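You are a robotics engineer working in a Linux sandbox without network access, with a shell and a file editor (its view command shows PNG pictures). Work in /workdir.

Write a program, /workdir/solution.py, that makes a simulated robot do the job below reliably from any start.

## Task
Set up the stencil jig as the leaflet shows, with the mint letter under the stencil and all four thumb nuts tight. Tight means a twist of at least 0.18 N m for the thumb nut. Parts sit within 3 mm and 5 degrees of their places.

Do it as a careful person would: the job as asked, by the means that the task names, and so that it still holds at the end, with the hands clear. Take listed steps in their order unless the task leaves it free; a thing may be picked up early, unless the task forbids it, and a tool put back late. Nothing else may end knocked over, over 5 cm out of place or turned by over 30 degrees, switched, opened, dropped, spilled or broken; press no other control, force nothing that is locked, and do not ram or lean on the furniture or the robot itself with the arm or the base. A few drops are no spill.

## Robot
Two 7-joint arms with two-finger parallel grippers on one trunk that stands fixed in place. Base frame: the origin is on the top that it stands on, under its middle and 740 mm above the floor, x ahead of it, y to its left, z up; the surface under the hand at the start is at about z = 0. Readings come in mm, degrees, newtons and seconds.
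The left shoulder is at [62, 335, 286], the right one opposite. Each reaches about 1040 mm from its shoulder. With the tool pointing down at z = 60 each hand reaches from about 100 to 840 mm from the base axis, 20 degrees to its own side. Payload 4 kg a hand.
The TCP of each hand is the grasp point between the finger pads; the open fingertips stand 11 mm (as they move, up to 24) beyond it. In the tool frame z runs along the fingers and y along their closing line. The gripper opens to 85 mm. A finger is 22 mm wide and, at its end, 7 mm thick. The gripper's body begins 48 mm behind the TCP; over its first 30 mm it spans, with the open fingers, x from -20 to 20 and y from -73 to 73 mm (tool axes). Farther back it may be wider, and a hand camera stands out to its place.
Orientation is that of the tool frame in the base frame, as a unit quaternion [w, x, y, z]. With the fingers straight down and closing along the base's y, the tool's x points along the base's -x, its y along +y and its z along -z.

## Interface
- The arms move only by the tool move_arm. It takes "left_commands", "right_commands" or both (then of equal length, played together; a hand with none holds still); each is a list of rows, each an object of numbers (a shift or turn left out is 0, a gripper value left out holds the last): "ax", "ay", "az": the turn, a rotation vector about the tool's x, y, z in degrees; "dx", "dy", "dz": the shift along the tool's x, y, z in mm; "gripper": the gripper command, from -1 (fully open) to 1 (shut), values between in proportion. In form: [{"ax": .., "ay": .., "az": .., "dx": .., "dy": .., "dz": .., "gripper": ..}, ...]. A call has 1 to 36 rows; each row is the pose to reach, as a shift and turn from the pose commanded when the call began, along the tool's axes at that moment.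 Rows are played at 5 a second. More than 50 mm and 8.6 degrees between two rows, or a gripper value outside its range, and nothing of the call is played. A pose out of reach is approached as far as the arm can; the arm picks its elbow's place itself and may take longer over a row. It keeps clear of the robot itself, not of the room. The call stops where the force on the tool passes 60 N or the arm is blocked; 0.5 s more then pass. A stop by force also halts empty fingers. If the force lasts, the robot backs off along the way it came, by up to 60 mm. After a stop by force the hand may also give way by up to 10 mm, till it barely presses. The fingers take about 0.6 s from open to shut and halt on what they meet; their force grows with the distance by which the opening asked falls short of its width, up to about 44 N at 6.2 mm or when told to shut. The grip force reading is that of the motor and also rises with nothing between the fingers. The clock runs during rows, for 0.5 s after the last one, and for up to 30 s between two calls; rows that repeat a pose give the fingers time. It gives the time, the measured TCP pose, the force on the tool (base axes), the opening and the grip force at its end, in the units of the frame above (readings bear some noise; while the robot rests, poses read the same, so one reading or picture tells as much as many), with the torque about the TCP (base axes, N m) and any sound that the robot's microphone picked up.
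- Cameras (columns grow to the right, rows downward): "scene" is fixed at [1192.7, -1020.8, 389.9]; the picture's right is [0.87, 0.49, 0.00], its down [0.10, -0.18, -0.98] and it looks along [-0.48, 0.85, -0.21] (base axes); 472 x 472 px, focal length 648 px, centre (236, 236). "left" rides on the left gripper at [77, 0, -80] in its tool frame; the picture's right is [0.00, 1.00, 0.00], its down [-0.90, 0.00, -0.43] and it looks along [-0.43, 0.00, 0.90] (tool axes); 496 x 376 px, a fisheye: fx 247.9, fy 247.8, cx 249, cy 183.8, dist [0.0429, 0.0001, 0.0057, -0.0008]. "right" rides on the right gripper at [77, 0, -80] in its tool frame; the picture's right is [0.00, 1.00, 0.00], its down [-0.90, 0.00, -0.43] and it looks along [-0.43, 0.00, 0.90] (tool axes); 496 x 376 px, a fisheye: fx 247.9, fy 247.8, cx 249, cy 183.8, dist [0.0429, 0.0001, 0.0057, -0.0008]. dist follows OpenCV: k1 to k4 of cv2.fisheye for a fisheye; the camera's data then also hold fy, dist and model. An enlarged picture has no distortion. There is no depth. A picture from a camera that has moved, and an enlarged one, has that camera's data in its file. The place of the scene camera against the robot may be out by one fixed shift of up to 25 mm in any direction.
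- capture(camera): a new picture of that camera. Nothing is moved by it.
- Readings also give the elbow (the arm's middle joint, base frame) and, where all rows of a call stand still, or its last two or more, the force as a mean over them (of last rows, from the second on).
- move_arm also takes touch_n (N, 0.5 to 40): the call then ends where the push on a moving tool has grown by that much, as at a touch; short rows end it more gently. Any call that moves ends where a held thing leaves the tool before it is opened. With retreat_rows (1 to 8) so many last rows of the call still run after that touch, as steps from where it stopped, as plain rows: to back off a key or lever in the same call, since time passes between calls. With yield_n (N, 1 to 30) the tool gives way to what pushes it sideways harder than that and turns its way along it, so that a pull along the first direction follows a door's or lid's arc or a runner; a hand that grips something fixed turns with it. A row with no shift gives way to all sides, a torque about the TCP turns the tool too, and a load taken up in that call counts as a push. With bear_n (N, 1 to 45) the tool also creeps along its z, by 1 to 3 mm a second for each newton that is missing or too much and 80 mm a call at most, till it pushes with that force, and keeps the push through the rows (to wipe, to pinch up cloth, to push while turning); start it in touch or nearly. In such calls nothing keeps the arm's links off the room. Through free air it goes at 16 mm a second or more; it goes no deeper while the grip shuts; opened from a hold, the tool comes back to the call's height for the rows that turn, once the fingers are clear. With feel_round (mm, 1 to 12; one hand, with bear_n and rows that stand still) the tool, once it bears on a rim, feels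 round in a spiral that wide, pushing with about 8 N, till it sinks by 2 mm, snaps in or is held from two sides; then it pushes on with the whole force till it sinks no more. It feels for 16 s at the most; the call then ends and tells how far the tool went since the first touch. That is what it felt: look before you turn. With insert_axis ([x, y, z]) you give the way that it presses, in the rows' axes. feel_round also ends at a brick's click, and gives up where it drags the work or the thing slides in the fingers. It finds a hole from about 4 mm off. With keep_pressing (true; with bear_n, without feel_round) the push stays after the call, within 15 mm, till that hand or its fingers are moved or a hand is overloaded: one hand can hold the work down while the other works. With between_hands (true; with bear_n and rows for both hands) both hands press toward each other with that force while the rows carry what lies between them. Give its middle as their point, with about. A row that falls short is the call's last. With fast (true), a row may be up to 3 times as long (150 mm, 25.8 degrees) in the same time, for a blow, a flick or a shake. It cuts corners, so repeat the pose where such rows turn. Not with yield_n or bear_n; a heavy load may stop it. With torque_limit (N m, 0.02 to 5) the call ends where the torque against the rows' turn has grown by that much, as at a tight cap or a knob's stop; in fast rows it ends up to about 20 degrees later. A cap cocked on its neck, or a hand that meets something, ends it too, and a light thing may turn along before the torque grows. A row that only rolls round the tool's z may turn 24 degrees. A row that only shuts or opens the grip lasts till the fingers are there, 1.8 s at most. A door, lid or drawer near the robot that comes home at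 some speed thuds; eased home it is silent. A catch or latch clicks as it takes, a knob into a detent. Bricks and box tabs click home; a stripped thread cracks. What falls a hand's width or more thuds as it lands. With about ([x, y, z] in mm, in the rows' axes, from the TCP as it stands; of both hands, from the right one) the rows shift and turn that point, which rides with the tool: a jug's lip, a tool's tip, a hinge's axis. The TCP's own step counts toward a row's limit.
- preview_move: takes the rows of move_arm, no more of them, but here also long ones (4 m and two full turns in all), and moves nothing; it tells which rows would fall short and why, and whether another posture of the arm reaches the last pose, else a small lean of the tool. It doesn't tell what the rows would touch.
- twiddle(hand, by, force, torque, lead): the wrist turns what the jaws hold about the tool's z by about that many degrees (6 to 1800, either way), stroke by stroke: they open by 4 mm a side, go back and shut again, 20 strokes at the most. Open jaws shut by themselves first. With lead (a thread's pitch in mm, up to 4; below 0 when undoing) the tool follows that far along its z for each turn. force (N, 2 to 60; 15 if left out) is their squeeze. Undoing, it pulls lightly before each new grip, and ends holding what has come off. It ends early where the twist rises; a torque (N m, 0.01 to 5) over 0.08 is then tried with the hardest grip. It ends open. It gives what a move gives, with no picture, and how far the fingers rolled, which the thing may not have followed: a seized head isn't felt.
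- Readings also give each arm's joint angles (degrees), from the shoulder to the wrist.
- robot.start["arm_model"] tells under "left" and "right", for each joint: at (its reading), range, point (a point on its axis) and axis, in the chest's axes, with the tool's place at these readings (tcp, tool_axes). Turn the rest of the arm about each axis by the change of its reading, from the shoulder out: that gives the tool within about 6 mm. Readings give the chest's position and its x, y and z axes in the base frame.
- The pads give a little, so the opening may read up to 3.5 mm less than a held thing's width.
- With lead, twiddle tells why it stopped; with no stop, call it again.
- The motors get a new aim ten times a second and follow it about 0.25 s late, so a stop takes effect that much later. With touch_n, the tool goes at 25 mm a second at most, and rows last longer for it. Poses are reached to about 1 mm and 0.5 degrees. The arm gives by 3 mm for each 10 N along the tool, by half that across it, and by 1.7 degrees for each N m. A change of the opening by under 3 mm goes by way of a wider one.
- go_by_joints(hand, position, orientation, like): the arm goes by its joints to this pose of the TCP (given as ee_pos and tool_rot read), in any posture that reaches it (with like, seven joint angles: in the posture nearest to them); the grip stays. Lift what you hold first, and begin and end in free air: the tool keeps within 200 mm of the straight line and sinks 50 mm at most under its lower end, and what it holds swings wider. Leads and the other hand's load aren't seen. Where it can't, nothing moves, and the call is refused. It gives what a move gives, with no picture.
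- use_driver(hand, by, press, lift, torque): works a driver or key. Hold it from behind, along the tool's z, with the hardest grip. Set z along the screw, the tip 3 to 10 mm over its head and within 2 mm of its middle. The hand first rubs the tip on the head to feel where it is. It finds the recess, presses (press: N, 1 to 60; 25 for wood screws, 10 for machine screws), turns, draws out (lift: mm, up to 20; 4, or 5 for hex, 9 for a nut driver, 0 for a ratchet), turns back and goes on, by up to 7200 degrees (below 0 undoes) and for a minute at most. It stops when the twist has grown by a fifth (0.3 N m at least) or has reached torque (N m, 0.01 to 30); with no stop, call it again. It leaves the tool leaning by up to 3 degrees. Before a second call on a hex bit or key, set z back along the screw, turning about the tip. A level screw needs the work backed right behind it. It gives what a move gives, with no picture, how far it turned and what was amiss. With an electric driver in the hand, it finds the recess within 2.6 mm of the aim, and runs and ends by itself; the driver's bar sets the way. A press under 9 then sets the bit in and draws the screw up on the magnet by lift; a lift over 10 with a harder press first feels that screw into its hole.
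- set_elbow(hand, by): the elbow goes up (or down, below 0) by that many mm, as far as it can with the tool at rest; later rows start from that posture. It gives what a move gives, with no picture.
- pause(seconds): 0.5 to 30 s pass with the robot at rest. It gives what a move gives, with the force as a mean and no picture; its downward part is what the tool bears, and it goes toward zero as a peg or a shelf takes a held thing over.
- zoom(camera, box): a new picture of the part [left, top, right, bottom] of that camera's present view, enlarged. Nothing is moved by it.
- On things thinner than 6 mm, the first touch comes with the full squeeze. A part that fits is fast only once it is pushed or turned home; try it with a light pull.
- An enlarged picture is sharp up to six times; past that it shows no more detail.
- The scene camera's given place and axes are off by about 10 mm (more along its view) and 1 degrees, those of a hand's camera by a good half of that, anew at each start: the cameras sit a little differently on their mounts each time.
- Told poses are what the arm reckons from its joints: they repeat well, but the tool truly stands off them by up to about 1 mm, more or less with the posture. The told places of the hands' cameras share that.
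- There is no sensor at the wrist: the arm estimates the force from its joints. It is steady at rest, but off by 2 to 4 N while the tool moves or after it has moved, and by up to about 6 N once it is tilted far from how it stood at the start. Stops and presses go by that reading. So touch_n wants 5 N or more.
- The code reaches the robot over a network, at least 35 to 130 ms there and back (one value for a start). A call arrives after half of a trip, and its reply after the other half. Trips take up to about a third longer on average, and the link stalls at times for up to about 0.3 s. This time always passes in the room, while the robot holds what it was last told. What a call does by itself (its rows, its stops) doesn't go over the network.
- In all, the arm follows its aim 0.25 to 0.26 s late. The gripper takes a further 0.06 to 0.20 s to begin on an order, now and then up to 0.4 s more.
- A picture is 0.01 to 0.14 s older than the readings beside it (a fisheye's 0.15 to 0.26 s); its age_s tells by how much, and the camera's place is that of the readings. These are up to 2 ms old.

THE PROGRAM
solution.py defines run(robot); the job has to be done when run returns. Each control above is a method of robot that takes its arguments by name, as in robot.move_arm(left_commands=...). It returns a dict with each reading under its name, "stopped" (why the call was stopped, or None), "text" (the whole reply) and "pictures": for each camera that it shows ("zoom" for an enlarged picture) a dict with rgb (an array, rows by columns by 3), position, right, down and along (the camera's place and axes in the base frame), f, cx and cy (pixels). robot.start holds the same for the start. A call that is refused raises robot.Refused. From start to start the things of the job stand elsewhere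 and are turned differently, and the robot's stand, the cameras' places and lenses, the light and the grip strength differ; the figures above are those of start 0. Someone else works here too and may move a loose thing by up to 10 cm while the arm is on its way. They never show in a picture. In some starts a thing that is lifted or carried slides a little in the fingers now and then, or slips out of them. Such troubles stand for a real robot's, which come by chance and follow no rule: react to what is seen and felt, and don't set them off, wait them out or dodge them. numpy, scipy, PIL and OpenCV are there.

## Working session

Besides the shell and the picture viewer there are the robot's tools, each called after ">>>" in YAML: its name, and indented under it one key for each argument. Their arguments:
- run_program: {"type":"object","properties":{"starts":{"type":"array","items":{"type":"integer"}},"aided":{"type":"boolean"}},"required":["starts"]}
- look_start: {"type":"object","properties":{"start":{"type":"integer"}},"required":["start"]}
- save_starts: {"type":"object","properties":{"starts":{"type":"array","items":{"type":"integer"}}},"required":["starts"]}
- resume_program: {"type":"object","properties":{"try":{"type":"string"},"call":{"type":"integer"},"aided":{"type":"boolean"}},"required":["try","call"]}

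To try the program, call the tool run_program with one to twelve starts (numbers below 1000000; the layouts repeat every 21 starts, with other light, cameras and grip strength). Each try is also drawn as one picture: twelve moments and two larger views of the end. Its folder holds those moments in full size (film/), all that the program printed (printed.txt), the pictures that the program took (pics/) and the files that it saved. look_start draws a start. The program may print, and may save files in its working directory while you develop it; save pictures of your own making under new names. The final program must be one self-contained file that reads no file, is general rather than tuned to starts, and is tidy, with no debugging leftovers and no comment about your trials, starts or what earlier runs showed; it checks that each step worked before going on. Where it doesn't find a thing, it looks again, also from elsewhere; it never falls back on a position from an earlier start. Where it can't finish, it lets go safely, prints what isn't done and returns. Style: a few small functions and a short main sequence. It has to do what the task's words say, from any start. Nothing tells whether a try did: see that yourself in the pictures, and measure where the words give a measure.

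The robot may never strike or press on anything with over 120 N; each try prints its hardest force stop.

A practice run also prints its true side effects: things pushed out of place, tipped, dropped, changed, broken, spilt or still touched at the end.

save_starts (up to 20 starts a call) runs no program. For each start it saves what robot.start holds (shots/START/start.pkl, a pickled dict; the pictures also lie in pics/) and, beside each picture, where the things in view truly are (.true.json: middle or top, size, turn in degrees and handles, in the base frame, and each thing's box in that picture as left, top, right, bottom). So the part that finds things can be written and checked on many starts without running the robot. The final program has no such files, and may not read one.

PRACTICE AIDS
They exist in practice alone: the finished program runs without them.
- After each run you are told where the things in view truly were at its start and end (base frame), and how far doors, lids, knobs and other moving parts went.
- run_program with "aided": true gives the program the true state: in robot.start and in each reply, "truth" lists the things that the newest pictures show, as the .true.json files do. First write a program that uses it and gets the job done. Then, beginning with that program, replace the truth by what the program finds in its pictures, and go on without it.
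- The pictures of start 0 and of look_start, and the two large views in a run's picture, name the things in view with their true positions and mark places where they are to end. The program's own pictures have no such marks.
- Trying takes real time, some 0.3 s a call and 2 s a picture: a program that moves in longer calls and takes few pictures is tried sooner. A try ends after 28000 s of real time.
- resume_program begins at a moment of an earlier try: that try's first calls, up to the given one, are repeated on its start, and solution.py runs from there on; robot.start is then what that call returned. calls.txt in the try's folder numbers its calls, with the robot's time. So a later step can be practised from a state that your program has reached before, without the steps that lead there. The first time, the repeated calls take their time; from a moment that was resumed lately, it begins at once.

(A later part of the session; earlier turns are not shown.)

View /workdir/v/c.png

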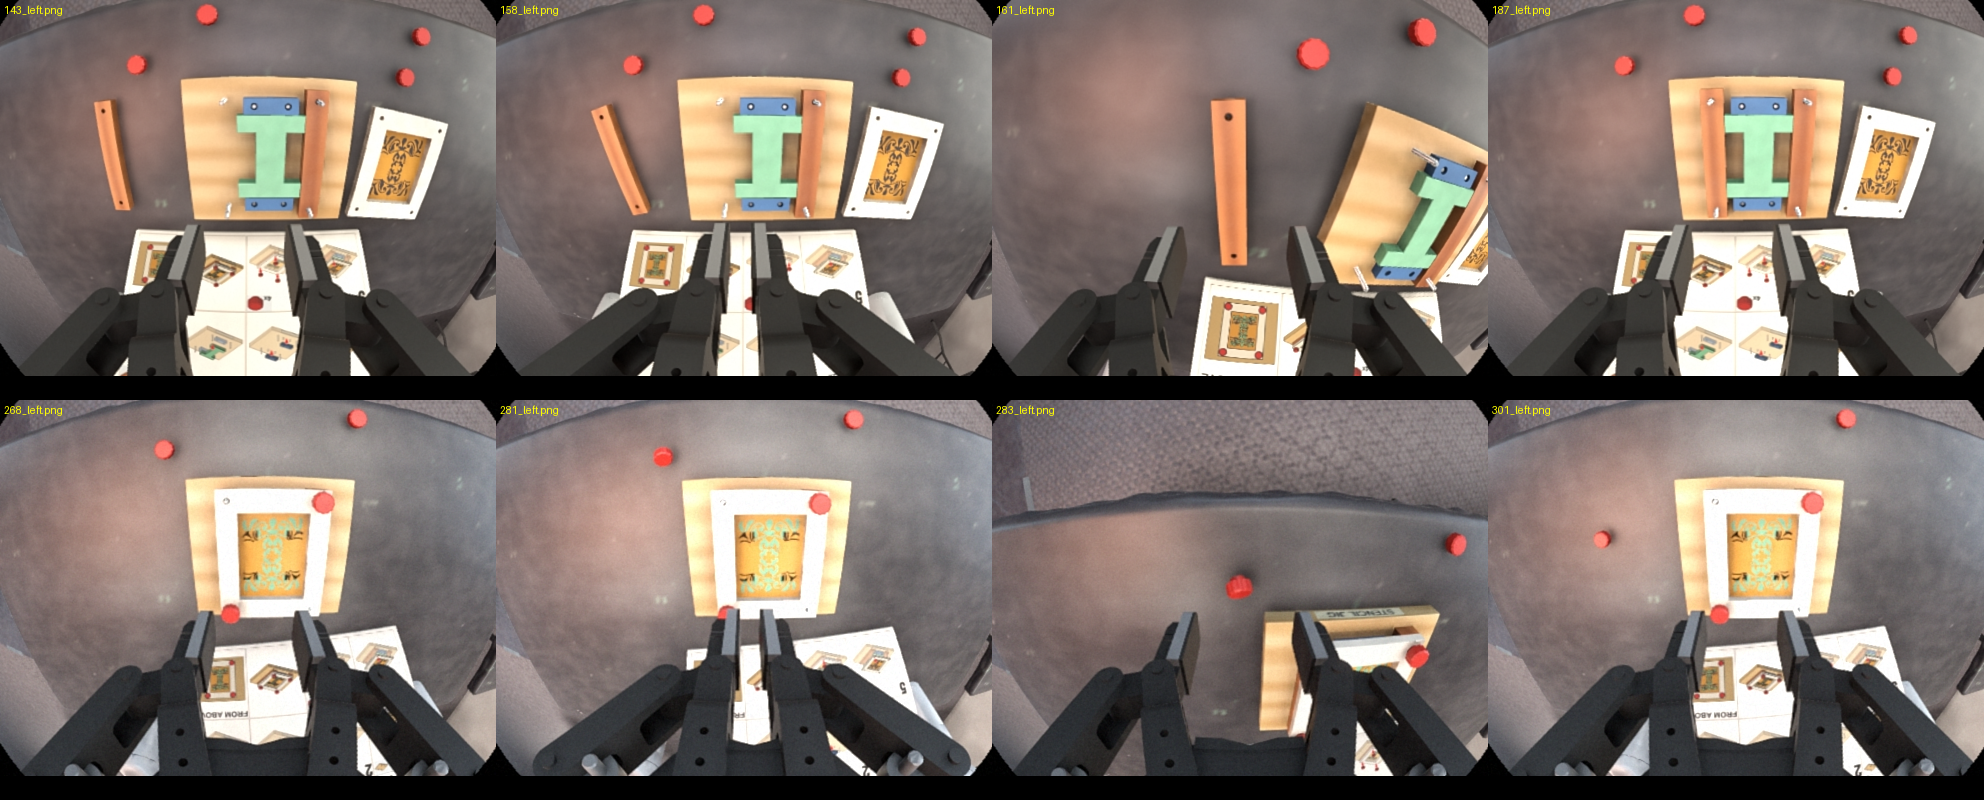

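>>> run_program:
  starts: [205,207,208,209,7001,12345,23456,34567,45678,56790,678901,999001]

```text
start 205: the program ran to its end; ended at 1227 s after 336 calls; force stops 0; side effects: none; picture: runs/043_start205/film.png
truly, at the start (base frame, mm): stencil jig middle [460.0, -130.0, 33.0], turned 90.0 degrees; side rail middle [440.0, 42.0, 9.0], turned 90.0 degrees; end stop middle [528.0, 212.0, 8.0], turned 61.0 degrees; side rail middle [464.0, 113.0, 9.0], turned 92.0 degrees; end stop middle [341.0, 207.0, 8.0], turned 75.0 degrees; small serif letter middle [428.0, -502.0, 9.0], turned 70.0 degrees; stencil frame middle [476.0, -345.0, 7.0], turned 92.0 degrees; thumb nut middle [624.0, -315.0, 10.0], turned 128.0 degrees; thumb nut middle [619.0, -212.0, 10.0], turned 77.0 degrees; thumb nut middle [655.0, -37.0, 10.0], turned 73.0 degrees; thumb nut middle [649.0, 72.0, 10.0], turned 112.0 degrees; leaflet middle [191.0, -13.0, 133.0], turned 88.0 degrees
truly, at the end (base frame, mm): stencil jig middle [460.0, -129.0, 33.0], turned 90.0 degrees; side rail middle [460.0, -190.0, 35.0], turned 90.0 degrees; end stop middle [532.0, -129.0, 34.0], turned 90.0 degrees; side rail middle [460.0, -68.0, 35.0], turned 90.0 degrees; small serif letter middle [460.0, -129.0, 35.0], turned 90.0 degrees; stencil frame middle [461.0, -129.0, 50.0], turned 90.0 degrees; thumb nut middle [540.0, -190.0, 66.0], turned 97.0 degrees; thumb nut middle [380.0, -190.0, 66.0], turned 42.0 degrees; thumb nut middle [540.0, -68.0, 66.0], turned 37.0 degrees; thumb nut middle [380.0, -68.0, 66.0], turned 79.0 degrees
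Setback: the end stop is no longer where it was.

start 207: the program ran to its end; ended at 1257 s after 349 calls; force stops 0; side effects: none; picture: runs/043_start207/film.png
truly, at the start (base frame, mm): stencil jig middle [460.0, 70.0, 33.0], turned 90.0 degrees; side rail middle [463.0, 249.0, 9.0], turned 96.0 degrees; end stop middle [526.0, 404.0, 8.0], turned 53.0 degrees; side rail middle [448.0, 326.0, 9.0], turned 87.0 degrees; end stop middle [272.0, 289.0, 8.0], turned 72.0 degrees; small serif letter middle [351.0, -319.0, 9.0], turned 81.0 degrees; stencil frame middle [466.0, -145.0, 7.0], turned 92.0 degrees; thumb nut middle [605.0, -138.0, 10.0], turned 118.0 degrees; thumb nut middle [649.0, 63.0, 10.0], turned 119.0 degrees; thumb nut middle [657.0, 128.0, 10.0], turned 82.0 degrees; thumb nut middle [644.0, 267.0, 10.0], turned 118.0 degrees; leaflet middle [202.0, -6.0, 133.0], turned 93.0 degrees
truly, at the end (base frame, mm): stencil jig middle [459.0, 71.0, 33.0], turned 90.0 degrees; side rail middle [459.0, 10.0, 35.0], turned 90.0 degrees; end stop middle [531.0, 71.0, 34.0], turned 90.0 degrees; side rail middle [459.0, 132.0, 35.0], turned 90.0 degrees; small serif letter middle [459.0, 72.0, 35.0], turned 90.0 degrees; stencil frame middle [460.0, 71.0, 50.0], turned 90.0 degrees; thumb nut middle [539.0, 10.0, 66.0], turned 83.0 degrees; thumb nut middle [379.0, 10.0, 66.0], turned 82.0 degrees; thumb nut middle [539.0, 132.0, 66.0], turned 46.0 degrees; thumb nut middle [379.0, 132.0, 66.0], turned 86.0 degrees
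Setback: the left arm was stopped in row 24 (left hand): the held thing left the tool; the commanded pose is now the measured one.
Setback: the left arm was stopped in row 7 (left hand): the held thing left the tool; the commanded pose is now the measured one.

start 208: the program ran to its end; ended at 1195 s after 318 calls; force stops 0; side effects: none; picture: runs/043_start208/film.png
truly, at the start (base frame, mm): stencil jig middle [460.0, 70.0, 33.0], turned 90.0 degrees; side rail middle [464.0, 232.0, 9.0], turned 87.0 degrees; end stop middle [499.0, 436.0, 8.0], turned 53.0 degrees; side rail middle [533.0, 331.0, 9.0], turned 93.0 degrees; end stop middle [362.0, 386.0, 8.0], turned 127.0 degrees; small serif letter middle [426.0, -333.0, 9.0], turned 118.0 degrees; stencil frame middle [466.0, -155.0, 7.0], turned 96.0 degrees; thumb nut middle [646.0, -141.0, 10.0], turned 53.0 degrees; thumb nut middle [649.0, 54.0, 10.0], turned 109.0 degrees; thumb nut middle [648.0, 213.0, 10.0], turned 106.0 degrees; thumb nut middle [626.0, 264.0, 10.0], turned 96.0 degrees; leaflet middle [181.0, 35.0, 133.0], turned 83.0 degrees
truly, at the end (base frame, mm): stencil jig middle [456.0, 71.0, 33.0], turned 89.0 degrees; side rail middle [455.0, 10.0, 35.0], turned 89.0 degrees; side rail middle [456.0, 132.0, 35.0], turned 89.0 degrees; end stop middle [528.0, 70.0, 34.0], turned 89.0 degrees; small serif letter middle [455.0, 71.0, 35.0], turned 89.0 degrees; stencil frame middle [456.0, 71.0, 50.0], turned 89.0 degrees; thumb nut middle [535.0, 9.0, 66.0], turned 18.0 degrees; thumb nut middle [375.0, 11.0, 66.0], turned 72.0 degrees; thumb nut middle [536.0, 131.0, 66.0], turned 68.0 degrees; thumb nut middle [376.0, 133.0, 66.0], turned 64.0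 degrees
Setback: the letter is no longer where it was.

start 209: the program ran to its end; ended at 1168 s after 304 calls; force stops 0; side effects: none; picture: runs/043_start209/film.png
truly, at the start (base frame, mm): stencil jig middle [460.0, 70.0, 33.0], turned 90.0 degrees; side rail middle [452.0, 243.0, 9.0], turned 90.0 degrees; end stop middle [444.0, 447.0, 8.0], turned 84.0 degrees; side rail middle [384.0, 316.0, 9.0], turned 85.0 degrees; end stop middle [391.0, 399.0, 8.0], turned 110.0 degrees; small serif letter middle [459.0, -343.0, 9.0], turned 65.0 degrees; stencil frame middle [445.0, -149.0, 7.0], turned 86.0 degrees; thumb nut middle [585.0, -179.0, 10.0], turned 87.0 degrees; thumb nut middle [646.0, -6.0, 10.0], turned 105.0 degrees; thumb nut middle [652.0, 198.0, 10.0], turned 53.0 degrees; thumb nut middle [600.0, 287.0, 10.0], turned 114.0 degrees; leaflet middle [210.0, -40.0, 133.0], turned 96.0 degrees
truly, at the end (base frame, mm): stencil jig middle [459.0, 70.0, 33.0], turned 90.0 degrees; side rail middle [459.0, 8.0, 35.0], turned 90.0 degrees; side rail middle [460.0, 130.0, 35.0], turned 90.0 degrees; end stop middle [531.0, 69.0, 34.0], turned 90.0 degrees; small serif letter middle [460.0, 69.0, 35.0], turned 90.0 degrees; stencil frame middle [459.0, 69.0, 50.0], turned 90.0 degrees; thumb nut middle [539.0, 8.0, 66.0], turned 44.0 degrees; thumb nut middle [379.0, 9.0, 66.0], turned 60.0 degrees; thumb nut middle [540.0, 130.0, 66.0], turned 9.0 degrees; thumb nut middle [380.0, 131.0, 66.0], turned 74.0 degrees

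start 7001: the program ran to its end; ended at 1234 s after 328 calls; force stops 0; side effects: none; picture: runs/043_start7001/film.png
truly, at the start (base frame, mm): stencil jig middle [460.0, -30.0, 33.0], turned 90.0 degrees; side rail middle [412.0, 162.0, 9.0], turned 89.0 degrees; end stop middle [319.0, 286.0, 8.0], turned 92.0 degrees; side rail middle [461.0, 229.0, 9.0], turned 94.0 degrees; end stop middle [428.0, 325.0, 8.0], turned 118.0 degrees; small serif letter middle [318.0, -420.0, 9.0], turned 104.0 degrees; stencil frame middle [473.0, -259.0, 7.0], turned 87.0 degrees; thumb nut middle [644.0, -215.0, 10.0], turned 113.0 degrees; thumb nut middle [625.0, -112.0, 10.0], turned 61.0 degrees; thumb nut middle [607.0, 77.0, 10.0], turned 83.0 degrees; thumb nut middle [612.0, 185.0, 10.0], turned 113.0 degrees; leaflet middle [170.0, -3.0, 133.0], turned 89.0 degrees
truly, at the end (base frame, mm): stencil jig middle [460.0, -31.0, 33.0], turned 90.0 degrees; side rail middle [460.0, -92.0, 35.0], turned 90.0 degrees; side rail middle [461.0, 29.0, 35.0], turned 90.0 degrees; end stop middle [532.0, -31.0, 34.0], turned 90.0 degrees; small serif letter middle [460.0, -31.0, 35.0], turned 90.0 degrees; stencil frame middle [460.0, -30.0, 50.0], turned 90.0 degrees; thumb nut middle [540.0, -92.0, 66.0], turned 74.0 degrees; thumb nut middle [380.0, -92.0, 66.0], turned 20.0 degrees; thumb nut middle [540.0, 30.0, 66.0], turned 39.0 degrees; thumb nut middle [380.0, 30.0, 66.0], turned 71.0 degrees
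Setback: the stencil frame is no longer where it was.

start 12345: the program ran to its end; ended at 1312 s after 412 calls; force stops 0; side effects: none; picture: runs/043_start12345/film.png
truly, at the start (base frame, mm): stencil jig middle [460.0, 70.0, 33.0], turned 90.0 degrees; side rail middle [463.0, 249.0, 9.0], turned 96.0 degrees; end stop middle [526.0, 404.0, 8.0], turned 53.0 degrees; side rail middle [448.0, 326.0, 9.0], turned 87.0 degrees; end stop middle [272.0, 289.0, 8.0], turned 72.0 degrees; small serif letter middle [351.0, -319.0, 9.0], turned 81.0 degrees; stencil frame middle [466.0, -145.0, 7.0], turned 92.0 degrees; thumb nut middle [605.0, -138.0, 10.0], turned 118.0 degrees; thumb nut middle [649.0, 63.0, 10.0], turned 119.0 degrees; thumb nut middle [657.0, 128.0, 10.0], turned 82.0 degrees; thumb nut middle [644.0, 267.0, 10.0], turned 118.0 degrees; leaflet middle [202.0, -6.0, 133.0], turned 93.0 degrees
truly, at the end (base frame, mm): stencil jig middle [459.0, 70.0, 33.0], turned 89.0 degrees; side rail middle [458.0, 8.0, 35.0], turned 89.0 degrees; end stop middle [531.0, 68.0, 34.0], turned 89.0 degrees; side rail middle [460.0, 130.0, 35.0], turned 89.0 degrees; small serif letter middle [459.0, 69.0, 35.0], turned 89.0 degrees; stencil frame middle [459.0, 69.0, 50.0], turned 89.0 degrees; thumb nut middle [537.0, 7.0, 66.0], turned 77.0 degrees; thumb nut middle [540.0, 129.0, 66.0], turned 77.0 degrees; thumb nut middle [378.0, 10.0, 66.0], turned -115.0 degrees; thumb nut middle [380.0, 132.0, 66.0], turned 67.0 degrees
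Setback: the left arm was stopped in row 14 (left hand): the held thing left the tool; the commanded pose is now the measured one.
Setback: the left arm was stopped in row 11 (left hand): the held thing left the tool; the commanded pose is now the measured one.
Setback: the thumb nut is askew in the fingers.

start 23456: the program ran to its end; ended at 1205 s after 321 calls; force stops 0; side effects: none; picture: runs/043_start23456/film.png
truly, at the start (base frame, mm): stencil jig middle [460.0, 70.0, 33.0], turned 90.0 degrees; side rail middle [452.0, 243.0, 9.0], turned 90.0 degrees; end stop middle [444.0, 447.0, 8.0], turned 84.0 degrees; side rail middle [384.0, 316.0, 9.0], turned 85.0 degrees; end stop middle [391.0, 399.0, 8.0], turned 110.0 degrees; small serif letter middle [459.0, -344.0, 9.0], turned 65.0 degrees; stencil frame middle [445.0, -149.0, 7.0], turned 86.0 degrees; thumb nut middle [585.0, -179.0, 10.0], turned 87.0 degrees; thumb nut middle [646.0, -6.0, 10.0], turned 105.0 degrees; thumb nut middle [652.0, 197.0, 10.0], turned 53.0 degrees; thumb nut middle [600.0, 287.0, 10.0], turned 114.0 degrees; leaflet middle [210.0, -40.0, 133.0], turned 96.0 degrees
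truly, at the end (base frame, mm): stencil jig middle [461.0, 68.0, 33.0], turned 91.0 degrees; side rail middle [462.0, 7.0, 35.0], turned 91.0 degrees; side rail middle [461.0, 129.0, 35.0], turned 91.0 degrees; small serif letter middle [461.0, 69.0, 35.0], turned 91.0 degrees; stencil frame middle [461.0, 69.0, 50.0], turned 91.0 degrees; thumb nut middle [542.0, 8.0, 66.0], turned 49.0 degrees; thumb nut middle [382.0, 6.0, 66.0], turned 59.0 degrees; thumb nut middle [540.0, 130.0, 66.0], turned 6.0 degrees; thumb nut middle [380.0, 128.0, 66.0], turned 72.0 degrees

start 34567: the program ran to its end; ended at 1231 s after 327 calls; force stops 0; side effects: none; picture: runs/043_start34567/film.png
truly, at the start (base frame, mm): stencil jig middle [460.0, 70.0, 33.0], turned 90.0 degrees; side rail middle [422.0, 244.0, 9.0], turned 82.0 degrees; end stop middle [528.0, 450.0, 8.0], turned 105.0 degrees; side rail middle [452.0, 330.0, 9.0], turned 85.0 degrees; end stop middle [295.0, 381.0, 8.0], turned 73.0 degrees; small serif letter middle [438.0, -351.0, 9.0], turned 96.0 degrees; stencil frame middle [473.0, -157.0, 7.0], turned 89.0 degrees; thumb nut middle [621.0, -18.0, 10.0], turned 76.0 degrees; thumb nut middle [605.0, -106.0, 10.0], turned 113.0 degrees; thumb nut middle [654.0, 212.0, 10.0], turned 94.0 degrees; thumb nut middle [613.0, 143.0, 10.0], turned 74.0 degrees; leaflet middle [182.0, -16.0, 133.0], turned 95.0 degrees
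truly, at the end (base frame, mm): stencil jig middle [459.0, 69.0, 33.0], turned 90.0 degrees; side rail middle [458.0, 8.0, 35.0], turned 90.0 degrees; side rail middle [459.0, 129.0, 35.0], turned 90.0 degrees; small serif letter middle [459.0, 69.0, 35.0], turned 90.0 degrees; stencil frame middle [460.0, 69.0, 50.0], turned 90.0 degrees; thumb nut middle [378.0, 9.0, 66.0], turned 38.0 degrees; thumb nut middle [538.0, 8.0, 66.0], turned 81.0 degrees; thumb nut middle [379.0, 131.0, 66.0], turned 71.0 degrees; thumb nut middle [539.0, 130.0, 66.0], turned 39.0 degrees
Setback: the thumb nut is no longer where it was.

start 45678: the program ran to its end; ended at 1174 s after 319 calls; force stops 0; side effects: none; picture: runs/043_start45678/film.png
truly, at the start (base frame, mm): stencil jig middle [460.0, -30.0, 33.0], turned 90.0 degrees; side rail middle [391.0, 133.0, 9.0], turned 86.0 degrees; end stop middle [550.0, 333.0, 8.0], turned 68.0 degrees; side rail middle [471.0, 213.0, 9.0], turned 81.0 degrees; end stop middle [405.0, 342.0, 8.0], turned 78.0 degrees; small serif letter middle [349.0, -428.0, 9.0], turned 126.0 degrees; stencil frame middle [444.0, -254.0, 7.0], turned 89.0 degrees; thumb nut middle [572.0, -261.0, 10.0], turned 83.0 degrees; thumb nut middle [638.0, -182.0, 10.0], turned 102.0 degrees; thumb nut middle [625.0, 21.0, 10.0], turned 99.0 degrees; thumb nut middle [617.0, 124.0, 10.0], turned 83.0 degrees; leaflet middle [174.0, 58.0, 133.0], turned 92.0 degrees
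truly, at the end (base frame, mm): stencil jig middle [460.0, -30.0, 33.0], turned 90.0 degrees; side rail middle [460.0, -91.0, 35.0], turned 90.0 degrees; end stop middle [532.0, -30.0, 34.0], turned 90.0 degrees; side rail middle [460.0, 30.0, 35.0], turned 90.0 degrees; small serif letter middle [460.0, -30.0, 35.0], turned 90.0 degrees; stencil frame middle [461.0, -30.0, 50.0], turned 90.0 degrees; thumb nut middle [540.0, -91.0, 66.0], turned 45.0 degrees; thumb nut middle [380.0, -91.0, 66.0], turned 62.0 degrees; thumb nut middle [540.0, 31.0, 66.0], turned 61.0 degrees; thumb nut middle [380.0, 31.0, 66.0], turned 45.0 degrees

start 56790: the program ran to its end; ended at 1195 s after 314 calls; force stops 0; side effects: none; picture: runs/043_start56790/film.png
truly, at the start (base frame, mm): stencil jig middle [460.0, -130.0, 33.0], turned 90.0 degrees; side rail middle [426.0, 40.0, 9.0], turned 101.0 degrees; end stop middle [457.0, 244.0, 8.0], turned 74.0 degrees; side rail middle [443.0, 122.0, 9.0], turned 87.0 degrees; end stop middle [348.0, 239.0, 8.0], turned 103.0 degrees; small serif letter middle [476.0, -543.0, 9.0], turned 79.0 degrees; stencil frame middle [391.0, -352.0, 7.0], turned 93.0 degrees; thumb nut middle [652.0, -351.0, 10.0], turned 90.0 degrees; thumb nut middle [580.0, -336.0, 10.0], turned 73.0 degrees; thumb nut middle [635.0, -25.0, 10.0], turned 111.0 degrees; thumb nut middle [578.0, 99.0, 10.0], turned 112.0 degrees; leaflet middle [206.0, -28.0, 133.0], turned 87.0 degrees
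truly, at the end (base frame, mm): stencil jig middle [458.0, -133.0, 33.0], turned 89.0 degrees; side rail middle [458.0, -193.0, 35.0], turned 89.0 degrees; side rail middle [459.0, -72.0, 35.0], turned 89.0 degrees; end stop middle [530.0, -134.0, 34.0], turned 89.0 degrees; small serif letter middle [459.0, -133.0, 35.0], turned 89.0 degrees; stencil frame middle [458.0, -132.0, 50.0], turned 89.0 degrees; thumb nut middle [537.0, -195.0, 66.0], turned 50.0 degrees; thumb nut middle [377.0, -193.0, 66.0], turned 43.0 degrees; thumb nut middle [539.0, -73.0, 66.0], turned 67.0 degrees; thumb nut middle [379.0, -71.0, 66.0], turned 70.0 degrees

start 678901: the program ran to its end; ended at 1212 s after 320 calls; force stops 0; side effects: none; picture: runs/043_start678901/film.png
truly, at the start (base frame, mm): stencil jig middle [460.0, -30.0, 33.0], turned 90.0 degrees; side rail middle [484.0, 128.0, 9.0], turned 89.0 degrees; end stop middle [574.0, 313.0, 8.0], turned 113.0 degrees; side rail middle [464.0, 221.0, 9.0], turned 90.0 degrees; end stop middle [261.0, 270.0, 8.0], turned 69.0 degrees; small serif letter middle [542.0, -414.0, 9.0], turned 80.0 degrees; stencil frame middle [450.0, -258.0, 7.0], turned 90.0 degrees; thumb nut middle [648.0, -213.0, 10.0], turned 53.0 degrees; thumb nut middle [647.0, -52.0, 10.0], turned 117.0 degrees; thumb nut middle [649.0, 0.0, 10.0], turned 76.0 degrees; thumb nut middle [660.0, 198.0, 10.0], turned 87.0 degrees; leaflet middle [188.0, -12.0, 133.0], turned 83.0 degrees
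truly, at the end (base frame, mm): stencil jig middle [460.0, -29.0, 33.0], turned 90.0 degrees; side rail middle [461.0, -90.0, 35.0], turned 91.0 degrees; side rail middle [460.0, 32.0, 35.0], turned 90.0 degrees; small serif letter middle [460.0, -29.0, 35.0], turned 90.0 degrees; stencil frame middle [461.0, -29.0, 50.0], turned 90.0 degrees; thumb nut middle [540.0, -90.0, 66.0], turned 9.0 degrees; thumb nut middle [380.0, -90.0, 66.0], turned 72.0 degrees; thumb nut middle [540.0, 32.0, 66.0], turned 33.0 degrees; thumb nut middle [380.0, 32.0, 66.0], turned 48.0 degrees
Setback: the left arm was stopped in row 28 (left hand): the held thing left the tool; the commanded pose is now the measured one.

start 999001: the program ran to its end; ended at 1187 s after 313 calls; force stops 0; side effects: none; picture: runs/043_start999001/film.png
truly, at the start (base frame, mm): stencil jig middle [460.0, -30.0, 33.0], turned 90.0 degrees; side rail middle [463.0, 162.0, 9.0], turned 87.0 degrees; end stop middle [497.0, 327.0, 8.0], turned 106.0 degrees; side rail middle [467.0, 236.0, 9.0], turned 89.0 degrees; end stop middle [374.0, 337.0, 8.0], turned 77.0 degrees; small serif letter middle [342.0, -404.0, 9.0], turned 83.0 degrees; stencil frame middle [442.0, -251.0, 7.0], turned 88.0 degrees; thumb nut middle [571.0, -253.0, 10.0], turned 84.0 degrees; thumb nut middle [615.0, -151.0, 10.0], turned 127.0 degrees; thumb nut middle [617.0, 21.0, 10.0], turned 88.0 degrees; thumb nut middle [641.0, 82.0, 10.0], turned 120.0 degrees; leaflet middle [221.0, 38.0, 133.0], turned 90.0 degrees
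truly, at the end (base frame, mm): stencil jig middle [459.0, -32.0, 33.0], turned 91.0 degrees; side rail middle [461.0, -92.0, 35.0], turned 91.0 degrees; end stop middle [531.0, -31.0, 34.0], turned 91.0 degrees; side rail middle [459.0, 29.0, 35.0], turned 91.0 degrees; small serif letter middle [459.0, -32.0, 35.0], turned 91.0 degrees; stencil frame middle [460.0, -32.0, 50.0], turned 91.0 degrees; thumb nut middle [540.0, -92.0, 66.0], turned 41.0 degrees; thumb nut middle [380.0, -94.0, 66.0], turned 84.0 degrees; thumb nut middle [539.0, 30.0, 66.0], turned 51.0 degrees; thumb nut middle [379.0, 28.0, 66.0], turned 78.0 degrees
```

```bash
cd /workdir && python3 chk.py 043 >/dev/null && for r in runs/04[123]_*; do echo -n "${r#runs/???_start}:$(grep -c twiddle $r/calls.txt)$(cmp -s $r/solution.py solution.py || echo DIFFERS) "; done; echo; echo "not done:"; grep -l "Not done" runs/04[123]_*/printed.txt; cat runs/04[123]_*/printed.txt | sed 's/row [0-9]*//' | sort | uniq -c; echo "tries with slips: $(grep -l 'left the tool' runs/04[123]_*/printed.txt | wc -l); with moved parts: $(grep -l 'no longer' runs/04[123]_*/printed.txt | wc -l)"; grep -nE "open\(|truth|pickle|imwrite|\.save|print\(" solution.py; python3 -m pyflakes solution.py 2>&1 | head
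```

```text
189:20 190:20 191:20 192:20 193:20 195:20 196:20 197:20 198:20 199:20 200:20 201:20 202:20 203:20 204:20 12345:20 205:20 207:20 208:20 209:20 23456:20 34567:20 45678:20 56790:20 678901:20 7001:20 999001:20 
not done:
      2 Setback: the end stop is no longer where it was.
      7 Setback: the left arm was stopped in  (left hand): the held thing left the tool; the commanded pose is now the measured one.
      4 Setback: the letter is no longer where it was.
      3 Setback: the stencil frame is no longer where it was.
      2 Setback: the thumb nut is askew in the fingers.
      3 Setback: the thumb nut is no longer where it was.
tries with slips: 5; with moved parts: 12
1053:            print(f"Setback: {trouble}.")
1066:        print("Not done:", ", ".join(step.part.name for step in job.to_do()))
python3.13: No module named pyflakes
```

View /workdir/v/a.png

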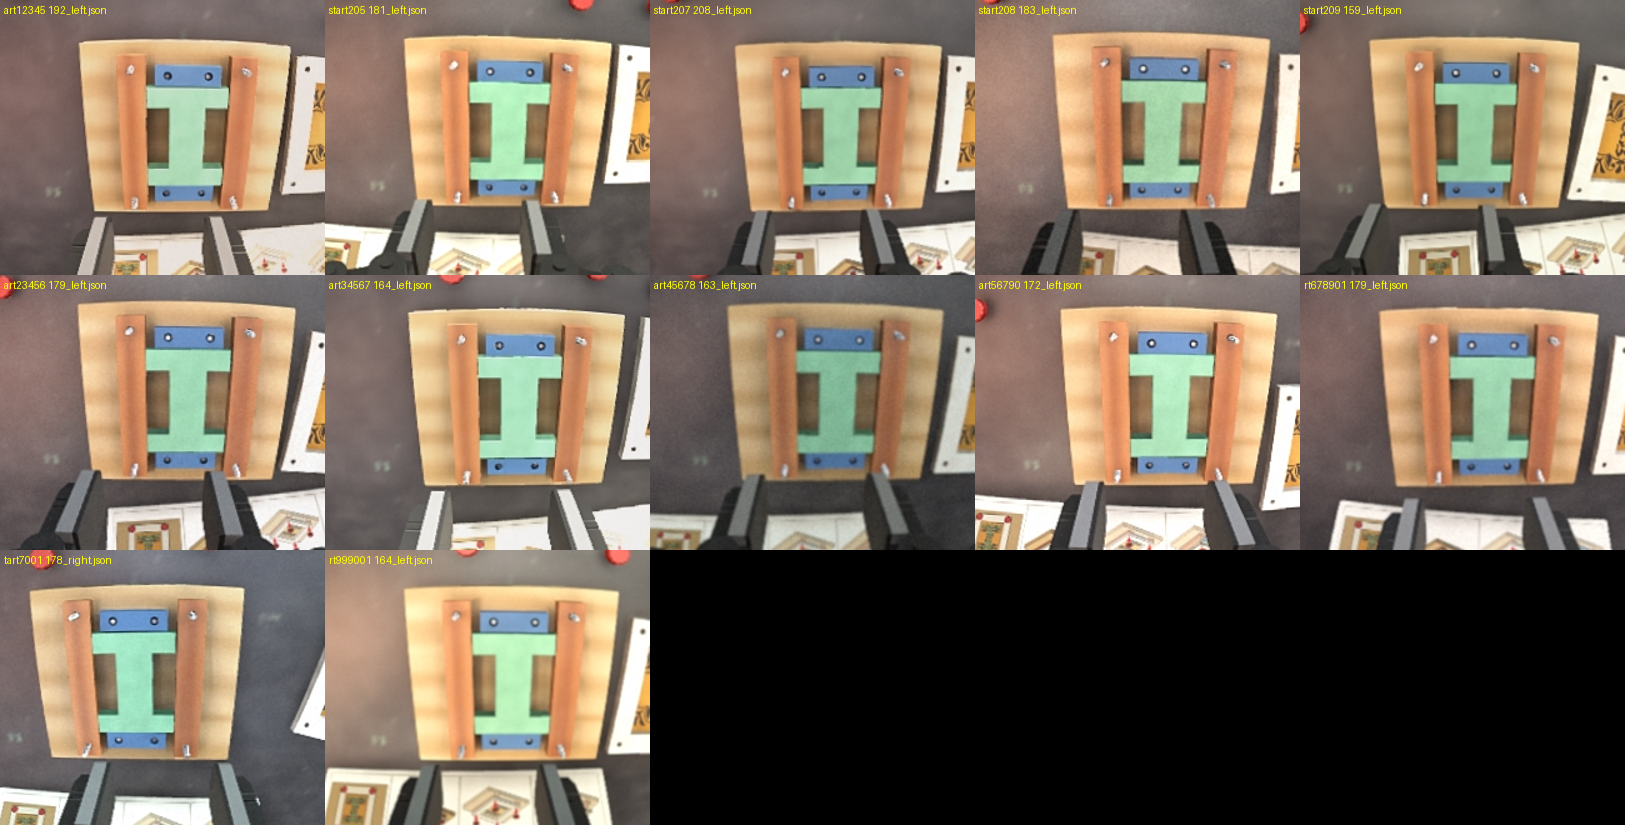

